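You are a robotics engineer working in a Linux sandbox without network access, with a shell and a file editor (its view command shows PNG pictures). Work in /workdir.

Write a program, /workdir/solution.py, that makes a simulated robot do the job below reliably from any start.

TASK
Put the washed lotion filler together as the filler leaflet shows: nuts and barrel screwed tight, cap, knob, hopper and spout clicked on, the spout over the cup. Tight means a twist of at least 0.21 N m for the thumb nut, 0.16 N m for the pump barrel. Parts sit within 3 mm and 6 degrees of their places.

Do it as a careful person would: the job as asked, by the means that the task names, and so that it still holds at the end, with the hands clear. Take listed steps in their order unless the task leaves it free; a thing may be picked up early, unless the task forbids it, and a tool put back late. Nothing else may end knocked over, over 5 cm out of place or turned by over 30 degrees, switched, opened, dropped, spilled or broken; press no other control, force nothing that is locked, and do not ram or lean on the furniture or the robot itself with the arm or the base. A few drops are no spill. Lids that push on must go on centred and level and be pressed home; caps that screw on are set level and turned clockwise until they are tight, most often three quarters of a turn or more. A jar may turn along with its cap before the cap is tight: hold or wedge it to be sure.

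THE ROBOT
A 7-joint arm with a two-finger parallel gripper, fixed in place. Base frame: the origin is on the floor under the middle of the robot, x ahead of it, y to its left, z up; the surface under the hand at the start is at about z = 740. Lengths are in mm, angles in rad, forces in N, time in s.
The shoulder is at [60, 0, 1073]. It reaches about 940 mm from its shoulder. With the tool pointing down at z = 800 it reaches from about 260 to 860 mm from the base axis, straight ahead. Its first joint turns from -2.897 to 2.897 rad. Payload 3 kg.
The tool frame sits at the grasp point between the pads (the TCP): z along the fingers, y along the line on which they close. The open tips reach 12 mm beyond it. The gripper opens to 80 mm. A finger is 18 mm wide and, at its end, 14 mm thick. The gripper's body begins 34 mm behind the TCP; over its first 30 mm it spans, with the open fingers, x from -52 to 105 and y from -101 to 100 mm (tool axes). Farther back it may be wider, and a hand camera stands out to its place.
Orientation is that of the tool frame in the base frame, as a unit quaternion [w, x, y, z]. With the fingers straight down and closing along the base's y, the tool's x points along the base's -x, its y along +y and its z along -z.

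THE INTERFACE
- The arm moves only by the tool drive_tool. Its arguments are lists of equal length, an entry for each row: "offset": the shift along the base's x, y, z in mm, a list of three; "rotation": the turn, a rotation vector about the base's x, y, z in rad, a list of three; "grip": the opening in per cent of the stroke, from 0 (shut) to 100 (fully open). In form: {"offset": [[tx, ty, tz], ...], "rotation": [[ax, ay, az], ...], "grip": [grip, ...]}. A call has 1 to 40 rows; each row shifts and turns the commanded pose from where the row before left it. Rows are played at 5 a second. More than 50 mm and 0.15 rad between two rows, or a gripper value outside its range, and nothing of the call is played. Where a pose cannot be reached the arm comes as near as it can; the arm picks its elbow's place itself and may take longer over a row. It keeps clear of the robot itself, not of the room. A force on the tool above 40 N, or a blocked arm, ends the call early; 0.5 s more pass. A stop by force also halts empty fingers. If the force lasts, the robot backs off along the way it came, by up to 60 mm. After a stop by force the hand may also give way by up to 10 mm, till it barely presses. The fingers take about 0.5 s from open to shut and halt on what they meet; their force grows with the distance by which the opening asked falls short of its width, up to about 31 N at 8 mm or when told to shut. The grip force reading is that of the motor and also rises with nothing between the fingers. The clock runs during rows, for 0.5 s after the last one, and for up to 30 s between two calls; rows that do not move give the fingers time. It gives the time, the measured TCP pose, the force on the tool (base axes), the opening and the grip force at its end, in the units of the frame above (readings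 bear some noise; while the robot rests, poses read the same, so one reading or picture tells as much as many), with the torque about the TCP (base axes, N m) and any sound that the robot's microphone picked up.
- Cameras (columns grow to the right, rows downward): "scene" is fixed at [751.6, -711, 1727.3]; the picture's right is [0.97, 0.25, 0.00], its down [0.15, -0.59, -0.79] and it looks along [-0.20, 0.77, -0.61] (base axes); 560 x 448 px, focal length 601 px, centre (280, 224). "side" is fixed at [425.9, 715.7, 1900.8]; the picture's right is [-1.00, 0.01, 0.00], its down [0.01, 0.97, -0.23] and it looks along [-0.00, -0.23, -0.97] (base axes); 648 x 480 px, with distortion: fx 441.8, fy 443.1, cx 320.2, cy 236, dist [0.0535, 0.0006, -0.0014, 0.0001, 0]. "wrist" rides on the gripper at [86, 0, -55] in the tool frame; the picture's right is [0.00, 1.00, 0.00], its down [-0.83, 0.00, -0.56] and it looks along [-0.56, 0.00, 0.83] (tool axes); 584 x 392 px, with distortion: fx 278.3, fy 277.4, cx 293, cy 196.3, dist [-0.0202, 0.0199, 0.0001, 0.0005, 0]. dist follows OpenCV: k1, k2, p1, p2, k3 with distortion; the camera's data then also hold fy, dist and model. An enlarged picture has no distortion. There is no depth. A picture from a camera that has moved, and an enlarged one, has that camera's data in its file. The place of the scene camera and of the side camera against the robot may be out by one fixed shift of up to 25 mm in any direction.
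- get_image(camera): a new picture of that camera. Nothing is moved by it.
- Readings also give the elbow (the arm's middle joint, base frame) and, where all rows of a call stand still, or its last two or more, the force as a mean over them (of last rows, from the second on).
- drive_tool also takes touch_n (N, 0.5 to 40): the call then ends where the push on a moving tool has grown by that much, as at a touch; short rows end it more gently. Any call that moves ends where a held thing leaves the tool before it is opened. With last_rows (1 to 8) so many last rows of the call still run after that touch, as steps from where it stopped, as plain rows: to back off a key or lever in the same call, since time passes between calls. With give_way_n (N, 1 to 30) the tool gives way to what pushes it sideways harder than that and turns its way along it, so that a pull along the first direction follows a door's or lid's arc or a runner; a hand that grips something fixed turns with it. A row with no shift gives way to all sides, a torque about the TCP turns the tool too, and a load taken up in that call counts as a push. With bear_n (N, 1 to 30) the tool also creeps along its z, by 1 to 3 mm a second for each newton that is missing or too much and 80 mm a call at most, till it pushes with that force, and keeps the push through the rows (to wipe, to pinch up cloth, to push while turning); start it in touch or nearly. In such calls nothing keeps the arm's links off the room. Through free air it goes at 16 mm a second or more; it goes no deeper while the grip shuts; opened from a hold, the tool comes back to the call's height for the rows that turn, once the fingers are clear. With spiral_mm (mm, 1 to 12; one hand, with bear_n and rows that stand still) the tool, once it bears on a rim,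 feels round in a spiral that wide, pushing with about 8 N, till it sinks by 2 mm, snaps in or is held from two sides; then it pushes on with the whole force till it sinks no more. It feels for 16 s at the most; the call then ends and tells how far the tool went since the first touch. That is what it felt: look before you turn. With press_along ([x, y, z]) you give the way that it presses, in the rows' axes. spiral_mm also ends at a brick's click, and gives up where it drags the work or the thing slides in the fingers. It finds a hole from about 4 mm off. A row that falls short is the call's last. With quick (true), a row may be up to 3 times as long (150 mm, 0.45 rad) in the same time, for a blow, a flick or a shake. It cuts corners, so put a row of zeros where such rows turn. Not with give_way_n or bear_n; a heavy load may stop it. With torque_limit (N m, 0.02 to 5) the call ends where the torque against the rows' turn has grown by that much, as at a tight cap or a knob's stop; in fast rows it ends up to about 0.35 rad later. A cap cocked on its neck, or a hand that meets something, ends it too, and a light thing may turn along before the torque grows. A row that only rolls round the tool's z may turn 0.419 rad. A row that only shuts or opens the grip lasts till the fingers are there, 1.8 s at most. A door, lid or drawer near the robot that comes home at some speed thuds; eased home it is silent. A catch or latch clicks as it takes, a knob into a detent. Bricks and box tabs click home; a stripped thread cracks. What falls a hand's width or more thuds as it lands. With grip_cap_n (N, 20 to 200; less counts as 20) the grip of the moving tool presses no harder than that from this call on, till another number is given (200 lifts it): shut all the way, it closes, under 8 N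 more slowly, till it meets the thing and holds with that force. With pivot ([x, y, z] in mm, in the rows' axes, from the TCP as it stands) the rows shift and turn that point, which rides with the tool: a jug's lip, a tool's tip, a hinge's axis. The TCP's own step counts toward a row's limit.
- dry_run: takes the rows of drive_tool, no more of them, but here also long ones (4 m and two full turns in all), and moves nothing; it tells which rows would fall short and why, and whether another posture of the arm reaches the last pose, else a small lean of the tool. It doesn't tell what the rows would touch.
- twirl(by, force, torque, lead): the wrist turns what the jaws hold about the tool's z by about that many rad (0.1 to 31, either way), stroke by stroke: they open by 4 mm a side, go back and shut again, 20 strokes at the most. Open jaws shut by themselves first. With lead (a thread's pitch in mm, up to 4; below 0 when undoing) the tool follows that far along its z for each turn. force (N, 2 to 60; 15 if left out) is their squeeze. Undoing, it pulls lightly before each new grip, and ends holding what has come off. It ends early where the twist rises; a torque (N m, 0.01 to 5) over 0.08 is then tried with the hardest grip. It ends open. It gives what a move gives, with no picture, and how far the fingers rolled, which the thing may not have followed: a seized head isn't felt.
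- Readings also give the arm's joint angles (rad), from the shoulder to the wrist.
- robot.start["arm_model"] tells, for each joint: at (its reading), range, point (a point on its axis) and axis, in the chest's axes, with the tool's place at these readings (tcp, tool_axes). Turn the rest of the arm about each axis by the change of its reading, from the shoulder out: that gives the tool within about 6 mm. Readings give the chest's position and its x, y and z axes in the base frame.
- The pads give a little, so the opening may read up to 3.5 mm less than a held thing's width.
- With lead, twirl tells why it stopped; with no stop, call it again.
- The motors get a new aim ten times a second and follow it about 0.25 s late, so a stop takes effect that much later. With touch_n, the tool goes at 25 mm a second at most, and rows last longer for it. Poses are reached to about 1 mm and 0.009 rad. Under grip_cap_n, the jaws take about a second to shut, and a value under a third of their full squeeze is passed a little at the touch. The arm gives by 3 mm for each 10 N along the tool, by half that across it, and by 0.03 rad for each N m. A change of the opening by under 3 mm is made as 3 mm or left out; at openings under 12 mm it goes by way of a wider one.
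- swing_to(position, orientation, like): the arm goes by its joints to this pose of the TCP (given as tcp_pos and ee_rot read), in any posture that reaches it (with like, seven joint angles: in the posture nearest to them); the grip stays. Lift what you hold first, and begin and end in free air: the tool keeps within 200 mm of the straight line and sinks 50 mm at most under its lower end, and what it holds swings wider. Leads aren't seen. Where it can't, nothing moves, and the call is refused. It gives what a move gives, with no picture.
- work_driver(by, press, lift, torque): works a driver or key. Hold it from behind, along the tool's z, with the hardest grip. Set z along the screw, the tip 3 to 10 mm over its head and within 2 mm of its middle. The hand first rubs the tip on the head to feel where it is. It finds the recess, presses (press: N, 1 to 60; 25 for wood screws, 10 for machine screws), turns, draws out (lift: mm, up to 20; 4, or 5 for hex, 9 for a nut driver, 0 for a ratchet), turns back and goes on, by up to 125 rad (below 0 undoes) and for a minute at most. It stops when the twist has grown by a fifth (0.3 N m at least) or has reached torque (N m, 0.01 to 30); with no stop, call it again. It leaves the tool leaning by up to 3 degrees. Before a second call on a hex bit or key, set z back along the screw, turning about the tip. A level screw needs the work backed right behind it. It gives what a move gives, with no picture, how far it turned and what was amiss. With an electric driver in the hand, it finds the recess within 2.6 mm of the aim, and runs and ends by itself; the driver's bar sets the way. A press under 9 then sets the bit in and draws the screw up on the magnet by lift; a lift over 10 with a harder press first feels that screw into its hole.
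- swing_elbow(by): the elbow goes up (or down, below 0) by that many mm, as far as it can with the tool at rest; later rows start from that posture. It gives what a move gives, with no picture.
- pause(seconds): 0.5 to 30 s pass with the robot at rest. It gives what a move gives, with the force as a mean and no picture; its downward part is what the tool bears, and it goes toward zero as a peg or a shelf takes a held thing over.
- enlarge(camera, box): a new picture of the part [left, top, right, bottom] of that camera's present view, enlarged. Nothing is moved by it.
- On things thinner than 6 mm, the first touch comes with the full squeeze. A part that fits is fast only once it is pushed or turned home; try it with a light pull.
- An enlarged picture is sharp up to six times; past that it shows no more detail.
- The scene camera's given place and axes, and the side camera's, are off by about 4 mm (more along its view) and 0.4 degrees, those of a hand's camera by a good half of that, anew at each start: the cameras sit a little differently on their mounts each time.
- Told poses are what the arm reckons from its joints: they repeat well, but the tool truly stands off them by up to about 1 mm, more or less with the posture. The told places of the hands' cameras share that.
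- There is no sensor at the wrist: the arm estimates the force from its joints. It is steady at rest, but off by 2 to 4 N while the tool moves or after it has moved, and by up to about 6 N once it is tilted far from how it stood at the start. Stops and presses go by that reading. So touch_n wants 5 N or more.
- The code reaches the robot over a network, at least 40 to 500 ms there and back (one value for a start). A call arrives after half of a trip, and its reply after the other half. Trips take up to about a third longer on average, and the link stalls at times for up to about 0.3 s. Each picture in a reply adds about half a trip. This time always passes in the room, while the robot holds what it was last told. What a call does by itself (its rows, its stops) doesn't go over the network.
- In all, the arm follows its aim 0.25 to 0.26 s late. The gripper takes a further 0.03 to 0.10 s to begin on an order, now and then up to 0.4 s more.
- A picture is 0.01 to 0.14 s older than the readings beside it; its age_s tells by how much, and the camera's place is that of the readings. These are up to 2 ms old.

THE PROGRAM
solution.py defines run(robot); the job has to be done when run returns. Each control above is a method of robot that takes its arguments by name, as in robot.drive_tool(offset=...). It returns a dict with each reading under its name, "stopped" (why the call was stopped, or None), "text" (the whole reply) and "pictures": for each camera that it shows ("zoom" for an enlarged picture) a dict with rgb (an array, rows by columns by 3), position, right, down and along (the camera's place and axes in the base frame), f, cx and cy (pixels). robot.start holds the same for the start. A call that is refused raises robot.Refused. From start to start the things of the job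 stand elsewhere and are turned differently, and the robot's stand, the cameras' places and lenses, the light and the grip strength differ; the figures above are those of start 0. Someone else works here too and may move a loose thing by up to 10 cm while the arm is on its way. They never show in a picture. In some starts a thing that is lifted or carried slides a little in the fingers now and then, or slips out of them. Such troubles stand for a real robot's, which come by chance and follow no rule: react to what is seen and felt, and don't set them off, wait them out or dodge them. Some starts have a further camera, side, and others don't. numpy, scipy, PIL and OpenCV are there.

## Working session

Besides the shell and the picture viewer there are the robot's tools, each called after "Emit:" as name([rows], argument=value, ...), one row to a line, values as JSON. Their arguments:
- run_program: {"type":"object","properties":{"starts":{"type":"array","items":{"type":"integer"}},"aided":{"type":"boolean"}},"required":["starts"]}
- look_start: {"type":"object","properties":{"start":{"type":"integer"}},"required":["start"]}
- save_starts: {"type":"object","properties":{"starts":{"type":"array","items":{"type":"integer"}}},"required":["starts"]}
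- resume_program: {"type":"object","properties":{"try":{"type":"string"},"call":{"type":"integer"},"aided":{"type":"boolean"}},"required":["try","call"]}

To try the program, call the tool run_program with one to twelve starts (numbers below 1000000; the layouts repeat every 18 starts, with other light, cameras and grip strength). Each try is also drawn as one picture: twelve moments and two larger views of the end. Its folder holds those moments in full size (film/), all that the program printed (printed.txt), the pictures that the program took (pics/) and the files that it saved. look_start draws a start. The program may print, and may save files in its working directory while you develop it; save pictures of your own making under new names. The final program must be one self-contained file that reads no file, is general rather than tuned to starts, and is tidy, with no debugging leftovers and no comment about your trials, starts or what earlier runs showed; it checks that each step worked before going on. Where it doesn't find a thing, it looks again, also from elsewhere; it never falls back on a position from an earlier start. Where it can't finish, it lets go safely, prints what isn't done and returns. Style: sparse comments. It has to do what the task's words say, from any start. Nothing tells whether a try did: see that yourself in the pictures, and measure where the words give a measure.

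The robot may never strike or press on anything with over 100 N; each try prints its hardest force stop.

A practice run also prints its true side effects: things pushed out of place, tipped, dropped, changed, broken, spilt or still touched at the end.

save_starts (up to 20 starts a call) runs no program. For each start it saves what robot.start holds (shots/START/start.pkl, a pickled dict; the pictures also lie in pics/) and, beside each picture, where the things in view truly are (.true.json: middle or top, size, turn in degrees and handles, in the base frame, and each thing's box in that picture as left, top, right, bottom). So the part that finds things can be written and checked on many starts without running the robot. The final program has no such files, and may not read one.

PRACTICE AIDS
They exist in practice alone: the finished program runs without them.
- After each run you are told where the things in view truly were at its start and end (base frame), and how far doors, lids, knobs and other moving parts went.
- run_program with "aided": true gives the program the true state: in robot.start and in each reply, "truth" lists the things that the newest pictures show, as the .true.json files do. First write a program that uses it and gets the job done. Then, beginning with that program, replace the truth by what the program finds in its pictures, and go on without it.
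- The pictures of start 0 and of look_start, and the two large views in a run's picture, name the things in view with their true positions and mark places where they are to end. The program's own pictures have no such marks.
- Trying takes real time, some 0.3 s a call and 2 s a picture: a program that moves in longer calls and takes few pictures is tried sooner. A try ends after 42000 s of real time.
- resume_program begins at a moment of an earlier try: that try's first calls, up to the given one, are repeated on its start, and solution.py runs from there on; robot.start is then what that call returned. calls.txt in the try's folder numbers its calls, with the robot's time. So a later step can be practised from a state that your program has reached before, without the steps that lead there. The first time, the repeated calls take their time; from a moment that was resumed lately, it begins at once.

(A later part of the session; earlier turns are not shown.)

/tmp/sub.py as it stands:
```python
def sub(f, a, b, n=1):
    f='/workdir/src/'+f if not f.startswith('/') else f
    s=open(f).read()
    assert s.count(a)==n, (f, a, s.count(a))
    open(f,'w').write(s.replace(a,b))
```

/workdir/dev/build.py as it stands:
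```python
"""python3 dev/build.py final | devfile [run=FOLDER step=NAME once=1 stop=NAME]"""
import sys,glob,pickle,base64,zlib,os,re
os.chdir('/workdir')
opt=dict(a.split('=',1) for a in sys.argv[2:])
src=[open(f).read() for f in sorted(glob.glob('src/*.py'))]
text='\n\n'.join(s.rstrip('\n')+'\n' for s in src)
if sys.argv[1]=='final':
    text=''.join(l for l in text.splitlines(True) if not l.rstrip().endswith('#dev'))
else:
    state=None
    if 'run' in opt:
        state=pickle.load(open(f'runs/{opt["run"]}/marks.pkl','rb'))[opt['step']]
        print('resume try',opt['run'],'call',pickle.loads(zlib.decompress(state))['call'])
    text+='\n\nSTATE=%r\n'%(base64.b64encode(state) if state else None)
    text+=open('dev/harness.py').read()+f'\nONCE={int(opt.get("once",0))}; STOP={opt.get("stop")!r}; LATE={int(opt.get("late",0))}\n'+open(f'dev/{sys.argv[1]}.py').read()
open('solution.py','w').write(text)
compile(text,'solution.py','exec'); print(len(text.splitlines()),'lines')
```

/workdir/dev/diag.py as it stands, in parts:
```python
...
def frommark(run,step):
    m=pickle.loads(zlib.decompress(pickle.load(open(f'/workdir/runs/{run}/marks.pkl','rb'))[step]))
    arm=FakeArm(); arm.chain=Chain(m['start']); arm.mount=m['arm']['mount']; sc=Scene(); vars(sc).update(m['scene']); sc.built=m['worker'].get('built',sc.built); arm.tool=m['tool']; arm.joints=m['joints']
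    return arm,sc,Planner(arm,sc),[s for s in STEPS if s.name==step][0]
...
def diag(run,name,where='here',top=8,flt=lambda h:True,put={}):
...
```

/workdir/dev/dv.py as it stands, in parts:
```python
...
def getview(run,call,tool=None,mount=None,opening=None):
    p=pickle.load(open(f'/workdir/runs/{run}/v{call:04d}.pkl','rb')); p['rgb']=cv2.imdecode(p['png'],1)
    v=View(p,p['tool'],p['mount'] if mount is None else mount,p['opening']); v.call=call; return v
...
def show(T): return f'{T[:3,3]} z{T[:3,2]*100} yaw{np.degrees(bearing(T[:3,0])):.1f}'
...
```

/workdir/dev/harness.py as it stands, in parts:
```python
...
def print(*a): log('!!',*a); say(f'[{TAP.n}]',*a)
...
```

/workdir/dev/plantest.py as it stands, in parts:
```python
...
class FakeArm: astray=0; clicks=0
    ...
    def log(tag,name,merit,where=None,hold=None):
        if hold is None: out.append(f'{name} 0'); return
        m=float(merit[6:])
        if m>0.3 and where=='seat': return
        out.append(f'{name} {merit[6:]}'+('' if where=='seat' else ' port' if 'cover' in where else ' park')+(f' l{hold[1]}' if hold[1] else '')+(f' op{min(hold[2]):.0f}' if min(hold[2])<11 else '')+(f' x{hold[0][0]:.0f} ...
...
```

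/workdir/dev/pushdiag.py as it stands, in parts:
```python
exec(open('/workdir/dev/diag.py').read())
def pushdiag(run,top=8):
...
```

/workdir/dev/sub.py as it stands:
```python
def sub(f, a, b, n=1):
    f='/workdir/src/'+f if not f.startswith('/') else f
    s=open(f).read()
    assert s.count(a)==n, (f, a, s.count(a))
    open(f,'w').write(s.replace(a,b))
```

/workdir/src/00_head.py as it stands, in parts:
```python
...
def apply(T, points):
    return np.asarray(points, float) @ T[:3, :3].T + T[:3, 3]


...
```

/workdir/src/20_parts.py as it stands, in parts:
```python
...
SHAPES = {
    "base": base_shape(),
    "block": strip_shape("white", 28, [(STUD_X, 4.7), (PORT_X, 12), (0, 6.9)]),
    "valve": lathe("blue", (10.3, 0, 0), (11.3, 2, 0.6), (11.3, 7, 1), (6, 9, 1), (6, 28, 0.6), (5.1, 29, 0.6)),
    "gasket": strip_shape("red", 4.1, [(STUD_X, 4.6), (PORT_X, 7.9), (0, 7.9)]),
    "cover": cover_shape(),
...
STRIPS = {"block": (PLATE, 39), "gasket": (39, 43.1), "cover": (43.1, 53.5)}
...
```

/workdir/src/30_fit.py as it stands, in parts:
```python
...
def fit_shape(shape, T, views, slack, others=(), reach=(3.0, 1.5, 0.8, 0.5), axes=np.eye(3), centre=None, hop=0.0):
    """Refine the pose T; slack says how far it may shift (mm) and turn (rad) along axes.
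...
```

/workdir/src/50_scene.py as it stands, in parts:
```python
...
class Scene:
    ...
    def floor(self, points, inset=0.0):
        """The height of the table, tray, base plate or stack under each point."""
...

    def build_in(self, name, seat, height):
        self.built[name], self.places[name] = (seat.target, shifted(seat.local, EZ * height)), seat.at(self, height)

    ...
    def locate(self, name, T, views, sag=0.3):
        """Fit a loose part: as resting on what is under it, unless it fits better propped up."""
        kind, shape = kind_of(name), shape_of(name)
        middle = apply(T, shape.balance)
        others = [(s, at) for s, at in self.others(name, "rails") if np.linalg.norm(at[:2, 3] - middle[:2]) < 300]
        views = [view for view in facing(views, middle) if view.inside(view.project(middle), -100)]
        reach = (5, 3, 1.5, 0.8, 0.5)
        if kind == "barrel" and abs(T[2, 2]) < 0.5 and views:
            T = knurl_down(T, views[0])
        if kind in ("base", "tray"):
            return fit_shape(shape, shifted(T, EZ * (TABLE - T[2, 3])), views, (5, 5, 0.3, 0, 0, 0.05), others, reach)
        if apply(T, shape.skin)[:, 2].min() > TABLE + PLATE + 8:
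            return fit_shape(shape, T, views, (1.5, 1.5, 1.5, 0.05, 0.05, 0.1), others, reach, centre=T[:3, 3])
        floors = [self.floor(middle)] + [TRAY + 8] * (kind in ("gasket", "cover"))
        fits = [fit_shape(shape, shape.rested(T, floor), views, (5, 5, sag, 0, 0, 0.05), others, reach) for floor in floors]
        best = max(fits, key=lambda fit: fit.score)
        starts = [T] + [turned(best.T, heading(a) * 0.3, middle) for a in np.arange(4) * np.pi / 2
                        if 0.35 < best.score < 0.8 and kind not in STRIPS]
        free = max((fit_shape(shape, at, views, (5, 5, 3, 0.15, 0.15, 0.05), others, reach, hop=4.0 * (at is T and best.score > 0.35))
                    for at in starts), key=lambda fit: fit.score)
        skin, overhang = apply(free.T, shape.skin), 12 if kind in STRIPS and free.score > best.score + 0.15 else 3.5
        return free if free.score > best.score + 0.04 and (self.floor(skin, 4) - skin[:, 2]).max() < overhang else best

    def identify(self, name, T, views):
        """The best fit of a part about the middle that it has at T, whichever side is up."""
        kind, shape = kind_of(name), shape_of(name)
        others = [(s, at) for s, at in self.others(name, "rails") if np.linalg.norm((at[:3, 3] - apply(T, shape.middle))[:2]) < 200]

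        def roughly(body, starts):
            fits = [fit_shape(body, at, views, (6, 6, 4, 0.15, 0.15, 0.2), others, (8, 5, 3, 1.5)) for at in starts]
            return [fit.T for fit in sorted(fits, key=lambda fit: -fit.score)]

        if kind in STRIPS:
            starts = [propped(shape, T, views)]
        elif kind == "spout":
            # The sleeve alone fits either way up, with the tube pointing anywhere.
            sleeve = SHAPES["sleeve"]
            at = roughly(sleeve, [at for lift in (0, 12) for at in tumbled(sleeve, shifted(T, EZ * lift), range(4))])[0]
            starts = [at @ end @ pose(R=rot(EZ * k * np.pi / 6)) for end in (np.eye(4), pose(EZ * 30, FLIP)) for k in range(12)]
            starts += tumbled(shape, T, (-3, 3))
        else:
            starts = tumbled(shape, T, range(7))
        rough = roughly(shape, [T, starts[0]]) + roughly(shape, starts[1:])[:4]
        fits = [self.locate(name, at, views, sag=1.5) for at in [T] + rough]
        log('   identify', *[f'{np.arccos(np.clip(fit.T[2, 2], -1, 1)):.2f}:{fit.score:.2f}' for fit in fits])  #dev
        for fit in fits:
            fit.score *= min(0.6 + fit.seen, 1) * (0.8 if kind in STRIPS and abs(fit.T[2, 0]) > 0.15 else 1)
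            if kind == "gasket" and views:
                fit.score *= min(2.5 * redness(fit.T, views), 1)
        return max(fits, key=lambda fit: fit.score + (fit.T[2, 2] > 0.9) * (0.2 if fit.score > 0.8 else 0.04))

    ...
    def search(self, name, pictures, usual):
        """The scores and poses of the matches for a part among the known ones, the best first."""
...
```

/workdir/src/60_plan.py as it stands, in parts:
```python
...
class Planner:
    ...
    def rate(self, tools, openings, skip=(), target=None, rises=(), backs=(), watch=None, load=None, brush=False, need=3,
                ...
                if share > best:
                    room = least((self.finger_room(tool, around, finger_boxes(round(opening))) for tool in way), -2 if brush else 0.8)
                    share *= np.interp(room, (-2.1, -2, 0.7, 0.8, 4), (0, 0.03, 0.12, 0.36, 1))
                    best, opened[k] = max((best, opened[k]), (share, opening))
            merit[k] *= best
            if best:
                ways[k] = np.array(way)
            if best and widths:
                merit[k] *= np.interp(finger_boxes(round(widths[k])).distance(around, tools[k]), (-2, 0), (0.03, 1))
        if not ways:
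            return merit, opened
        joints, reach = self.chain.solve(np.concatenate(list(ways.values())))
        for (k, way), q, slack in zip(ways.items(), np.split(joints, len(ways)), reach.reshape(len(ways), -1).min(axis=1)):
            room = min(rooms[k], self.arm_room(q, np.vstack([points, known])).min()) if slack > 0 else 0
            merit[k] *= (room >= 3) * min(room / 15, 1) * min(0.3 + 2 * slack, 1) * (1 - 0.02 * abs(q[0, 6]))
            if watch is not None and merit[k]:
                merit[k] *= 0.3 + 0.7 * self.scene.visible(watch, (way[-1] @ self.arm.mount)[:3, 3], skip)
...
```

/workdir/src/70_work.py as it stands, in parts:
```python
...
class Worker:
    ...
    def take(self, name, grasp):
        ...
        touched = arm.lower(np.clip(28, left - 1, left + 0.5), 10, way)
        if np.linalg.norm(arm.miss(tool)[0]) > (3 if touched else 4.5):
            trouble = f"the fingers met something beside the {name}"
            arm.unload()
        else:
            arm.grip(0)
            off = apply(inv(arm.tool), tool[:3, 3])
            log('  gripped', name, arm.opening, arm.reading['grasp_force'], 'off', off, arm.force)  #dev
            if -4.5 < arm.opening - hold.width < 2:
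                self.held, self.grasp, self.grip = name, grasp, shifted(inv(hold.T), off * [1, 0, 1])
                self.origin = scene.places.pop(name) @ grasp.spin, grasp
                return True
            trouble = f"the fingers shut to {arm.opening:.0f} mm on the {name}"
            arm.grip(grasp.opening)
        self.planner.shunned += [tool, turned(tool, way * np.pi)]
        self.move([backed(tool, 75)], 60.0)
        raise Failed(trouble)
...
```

View /tmp/f.png

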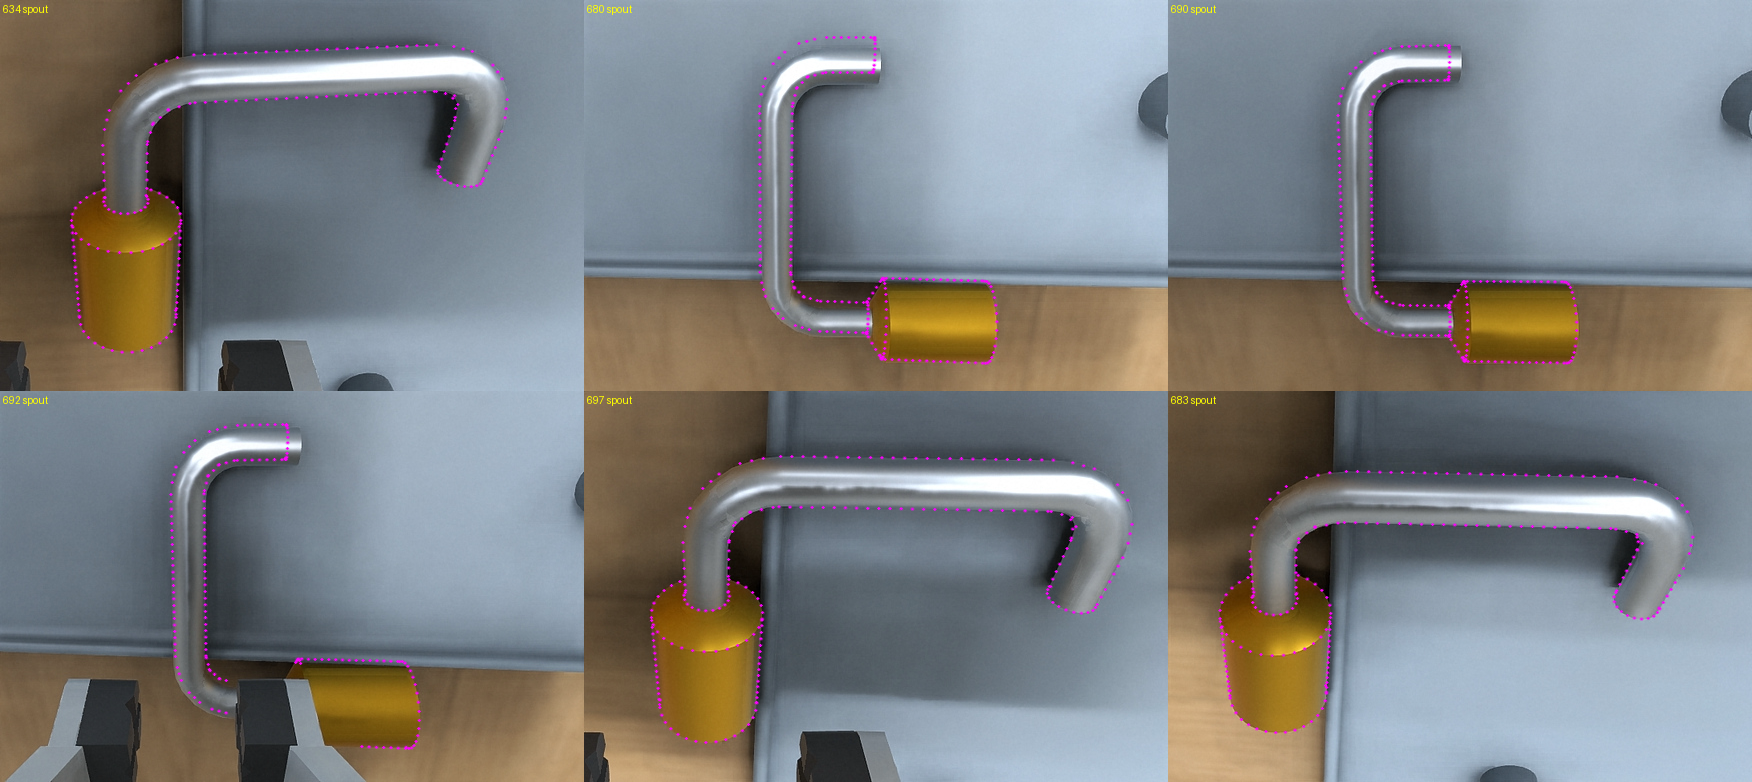

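```bash
cd /workdir; export OMP_NUM_THREADS=1; cat > /tmp/e.py <<'EOF'
exec(open('/workdir/dev/sub.py').read())
s=open('/workdir/src/50_scene.py').read()
a=s.index('        free = max((fit_shape(shape, at, views, (5, 5, 3'); b=s.index('    def identify(')
s=s[:a]+'''        fits = [fit_shape(shape, at, views, (5, 5, 3, 0.15, 0.15, 0.05), others, reach, hop=4.0 * (at is T and best.score > 0.35))
                for at in starts]
        fits = [fit for fit in fits if self.sunk(shape, fit.T) < (12 if kind in STRIPS and fit.score > best.score + 0.15 else 3.5)]
        favour = 0.04 if self.sunk(shape, best.T) < 3.5 else -0.08
        return max([best] + fits, key=lambda fit: fit.score + favour * (fit is best))

'''+s[b:]
s=s.replace('''    def build_in(''','''    def sunk(self, shape, T):
        """How deep a shape at the pose T reaches into what is under it."""
        skin = apply(T, shape.skin)
        return (self.floor(skin, inset=4) - skin[:, 2]).max()

    def build_in(''')
open('/workdir/src/50_scene.py','w').write(s)
sub('60_plan.py','(-2, 0), (0.03, 1))','(-1, 0), (0.03, 1))')
EOF
python3 /tmp/e.py; cat > /tmp/t.py <<'EOF'
exec(open('/workdir/dev/diag.py').read())
run='061_start148'; arm,sc,pl=frommark(run,'spout')[:3]; F=[f for f in fits(run) if f[1]=='spout']; shape=SHAPES['spout']
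for c,c0 in ((680,674),(692,690),(747,745),(790,788),(918,912)):
    T=[f for f in F if f[3][-1][0]==c0][-1][2]; f=[f for f in F if f[3][-1][0]==c][-1]; views=[getview(run,*v) for v in f[3]]
    fit=sc.locate('spout',T,views,1.5); print(c,show(fit.T),fit.score,sc.sunk(shape,fit.T))
import re,collections
D=collections.defaultdict(list)
for f in glob.glob('/workdir/runs/0[456]*/log.txt'):
    for l in open(f):
        m=re.search(r'gripped ([a-z]+)(?: \d)? ([\d.]+) [\d.]+ off',l)
        if m: D[m.group(1)].append(float(m.group(2)))
for k,v in D.items(): print(k,sorted(collections.Counter(np.round(np.array(v)*2)/2).items()).__repr__().replace('np.float64',''))
EOF
python3 /tmp/t.py;  python3 dev/build.py job run=057_start148 step=spout stop=hopper
```

```text
680 [735.32 155.33 751.86] z[-72.91 -67.93   8.3 ] yaw-100.9 0.7103736349675891 0.07248458953074532
692 [735.54 155.26 751.69] z[-72.88 -68.06   7.52] yaw-91.1 0.6926839233978268 0.7547001589696265
747 [736.9  153.47 751.75] z[-73.18 -67.89   5.96] yaw-87.7 0.7235124704440767 0.6731151585877342
790 [736.76 153.53 751.86] z[-73.17 -67.92   5.65] yaw-90.1 0.7315135291668156 0.10342990418280351
918 [736.49 153.43 752.32] z[-73.12 -68.02   5.2 ] yaw-104.4 0.735945701875364 -0.34358791734450733
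block [((50.0), 90), ((52.5), 1)]
valve [((10.5), 36), ((11.0), 103), ((21.0), 3)]
gasket [((49.5), 76), ((50.0), 8)]
cover [((27.5), 65)]
nut [((28.5), 28), ((29.0), 71), ((29.5), 9), ((32.5), 3), ((33.5), 3), ((34.0), 1), ((34.5), 1)]
barrel [((36.5), 6), ((37.0), 33), ((37.5), 32), ((38.0), 7)]
piston [((9.0), 3), ((9.5), 45), ((10.0), 2)]
cap [((0.0), 1), ((43.5), 9), ((44.0), 39), ((44.5), 4)]
collar [((22.5), 20), ((23.0), 30)]
knob [((30.5), 4), ((31.0), 16), ((31.5), 16), ((32.0), 11)]
cup [((49.0), 1), ((49.5), 10), ((50.0), 10), ((50.5), 20), ((51.0), 8)]
spout [((7.5), 9), ((8.0), 28), ((8.5), 5), ((9.0), 5), ((22.5), 1), ((23.0), 121), ((23.5), 9), ((26.0), 2), ((26.5), 2), ((27.0), 2)]
hopper [((57.0), 13), ((57.5), 22), ((58.0), 26)]
lid [((16.5), 9), ((17.0), 37)]
resume try 057_start148 call 621
2335 lines
```

```bash
cd /workdir; python3 - <<'EOF'
exec(open('/workdir/dev/sub.py').read())
sub('70_work.py','arm.opening - hold.width < 2:','arm.opening - hold.width < 1.3:')
EOF
grep "gripped nut . 3" runs/0[456]*/log.txt | cut -c1-120; python3 dev/build.py job run=057_start148 step=spout stop=hopper
```

```text
runs/043_start135/log.txt:[341 770s]   gripped nut 1 33.7 27.4 off [ 0.17 -0.57  2.28] [-1.38 -1.81  6.76]
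runs/043_start135/log.txt:[388 883s]   gripped nut 1 32.6 27.2 off [ 0.36 -0.88  2.8 ] [-1.44 -1.3   5.62]
runs/043_start135/log.txt:[435 997s]   gripped nut 1 33.7 26.9 off [-0.07 -1.08  1.79] [-3.28 -1.78  4.76]
runs/043_start135/log.txt:[483 1111s]   gripped nut 1 33.3 26.4 off [-0.18 -1.22  2.51] [-1.98 -2.78  5.77]
runs/043_start135/log.txt:[532 1228s]   gripped nut 1 32.6 26.9 off [ 0.03 -0.97  2.73] [-0.81 -2.22  5.14]
runs/043_start135/log.txt:[626 1454s]   gripped nut 1 34.3 27.0 off [ 0.8  -0.86  2.89] [-0.12 -3.8   6.32]
runs/043_start135/log.txt:[674 1570s]   gripped nut 1 32.6 27.2 off [ 0.02 -1.32  2.71] [-0.26 -3.    4.6 ]
runs/043_start135/log.txt:[728 1706s]   gripped nut 1 34.0 26.6 off [ 0.69 -0.96  2.56] [-0.56 -3.38  5.72]
resume try 057_start148 call 621
2335 lines
```

Emit:
resume_program(try="057_start148", call=621, aided=true)

```text
start 148: the program ran to its end; ended at 1889 s after 130 calls; force stops 0; side effects: none; picture: runs/062_start148/film.png
truly, at the start (base frame, mm): filler base middle [381.0, 467.0, 777.0], turned -53.0 degrees; valve block middle [221.0, 728.0, 759.0], turned -45.0 degrees; check valve middle [-31.0, 645.0, 759.0], turned 93.0 degrees; check valve middle [41.0, 604.0, 759.0], turned 143.0 degrees; gasket middle [111.0, 617.0, 755.0], turned -45.0 degrees; port cover middle [166.0, 672.0, 766.0], turned -45.0 degrees; piston middle [578.0, 225.0, 812.0], turned -46.0 degrees; dose collar middle [587.0, 128.0, 753.0], turned 145.0 degrees; drip cup middle [435.0, 214.0, 756.0], turned -46.0 degrees; hopper lid middle [510.0, 288.0, 760.0], turned -46.0 degrees; thumb nut middle [54.0, 536.0, 753.0], turned 14.0 degrees; thumb nut middle [220.0, 382.0, 748.0], turned 69.0 degrees; pump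 barrel middle [630.0, 256.0, 764.0], turned 104.0 degrees; barrel cap middle [500.0, 121.0, 754.0], turned 65.0 degrees; plunger knob middle [580.0, 65.0, 758.0], turned -46.0 degrees; spout middle [686.0, 158.0, 752.0], turned -95.0 degrees
truly, at the end (base frame, mm): filler base middle [380.0, 466.0, 777.0], turned -53.0 degrees; valve block middle [412.0, 490.0, 765.0], turned -54.0 degrees; gasket middle [413.0, 490.0, 781.0], turned -53.0 degrees; port cover middle [414.0, 490.0, 796.0], turned -53.0 degrees; piston middle [413.0, 490.0, 872.0], turned -17.0 degrees; dose collar middle [413.0, 489.0, 902.0], turned -155.0 degrees; drip cup middle [385.0, 401.0, 762.0], turned -25.0 degrees; hopper lid middle [510.0, 288.0, 760.0], turned -46.0 degrees; thumb nut middle [472.0, 410.0, 801.0], turned -52.0 degrees; thumb nut middle [353.0, 570.0, 801.0], turned 67.0 degrees; pump barrel middle [414.0, 490.0, 841.0], turned -10.0 degrees; barrel cap middle [414.0, 490.0, 885.0], turned 114.0 degrees; plunger knob middle [413.0, 490.0, 939.0], turned -5.0 degrees; spout middle [419.0, 425.0, 827.0], turned -52.0 degrees; hopper middle [585.0, 361.0, 800.0], turned -46.0 degrees; filler pump tray middle [570.0, 218.0, 750.0], turned -46.0 degrees
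[748] Stopped: dev stop. Not done: hopper, lid.
end 751 calls 1889 s, cpu 31
```

```bash
cd /workdir; grep -v " travel\| trim\|tray\|in hand\|truth" runs/062_start148/log.txt | cut -c1-180 | head -14; python3 dev/build.py job
```

```text
[621 0s] == mark spout cpu 0
[621 0s] plan spout merit 0.04 via None [519.61 210.5  757.01] z[  -0. -100.   -0.] yaw-0.0 (array([-5.97,  0.6 , 19.  ]), 1.57, [12.0, 12.0], [0.87, 0.18, 0.26, 0.18])
[625 1623s]   sight spout [735.41 156.36 751.58] z[-73.84 -66.97   7.93] yaw-95.5 moved [ 2.59 -3.35 -5.37] score 0.83 seen 1.00
[625 1623s] !! replan spout 0.99 -> 0.01
[629 1631s] plan spout merit 0.03 via None [ 59.48 635.01 756.96] z[100.  -0.  -0.] yaw90.0 (array([ -6.86, -30.61,  62.1 ]), 1.57, [12.0, 12.0], [0.25, 0.18, 0.26, 0.18])
[632 1642s]   sight spout [735.   155.73 751.56] z[-73.78 -67.01   8.17] yaw-97.1 moved [-0.41 -0.63 -0.03] score 0.78 seen 1.00
[634 1646s]   sight spout [735.07 155.68 751.46] z[-73.79 -67.07   7.54] yaw-89.1 moved [ 0.07 -0.04 -0.09] score 0.76 seen 0.84
[637 1654s]   gripped spout 7.8 38.8 off [-0.04  0.69  0.03] [ 1.49 -2.68  0.48]
[648 1682s]   sink gap -1.15 off [-0.25  0.58] [-1.1 -0.8  1.1]
[654 1693s] plan spout merit 0.04 via cover [446.12 447.69 796.05] z[  0.   0. 100.] yaw127.1 (array([-4.36,  0.44, 23.09]), 0.82, [12.0, 12.0], [0.18, 0.26, 0.18])
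[657 1704s]   sight spout [ 59.16 635.14 756.16] z[100.    -0.17   0.  ] yaw89.9 moved [-0.22 -0.53 -0.37] score 0.85 seen 0.94
[659 1708s]   sight spout [ 59.15 635.12 756.25] z[100.   -0.1   0. ] yaw89.9 moved [-0.01 -0.02  0.09] score 0.86 seen 0.89
[664 1717s]   gripped spout 23.2 39.2 off [-0.33 -0.01  0.01] [-0.55 -2.37 -1.5 ]
[672 1736s]   target cover [ -9. -37.  50.] [-94. -57.  50.] moved [ 0.58 -0.48 -0.  ] yaw -52.87 score 0.85 seen 0.33
2335 lines
```

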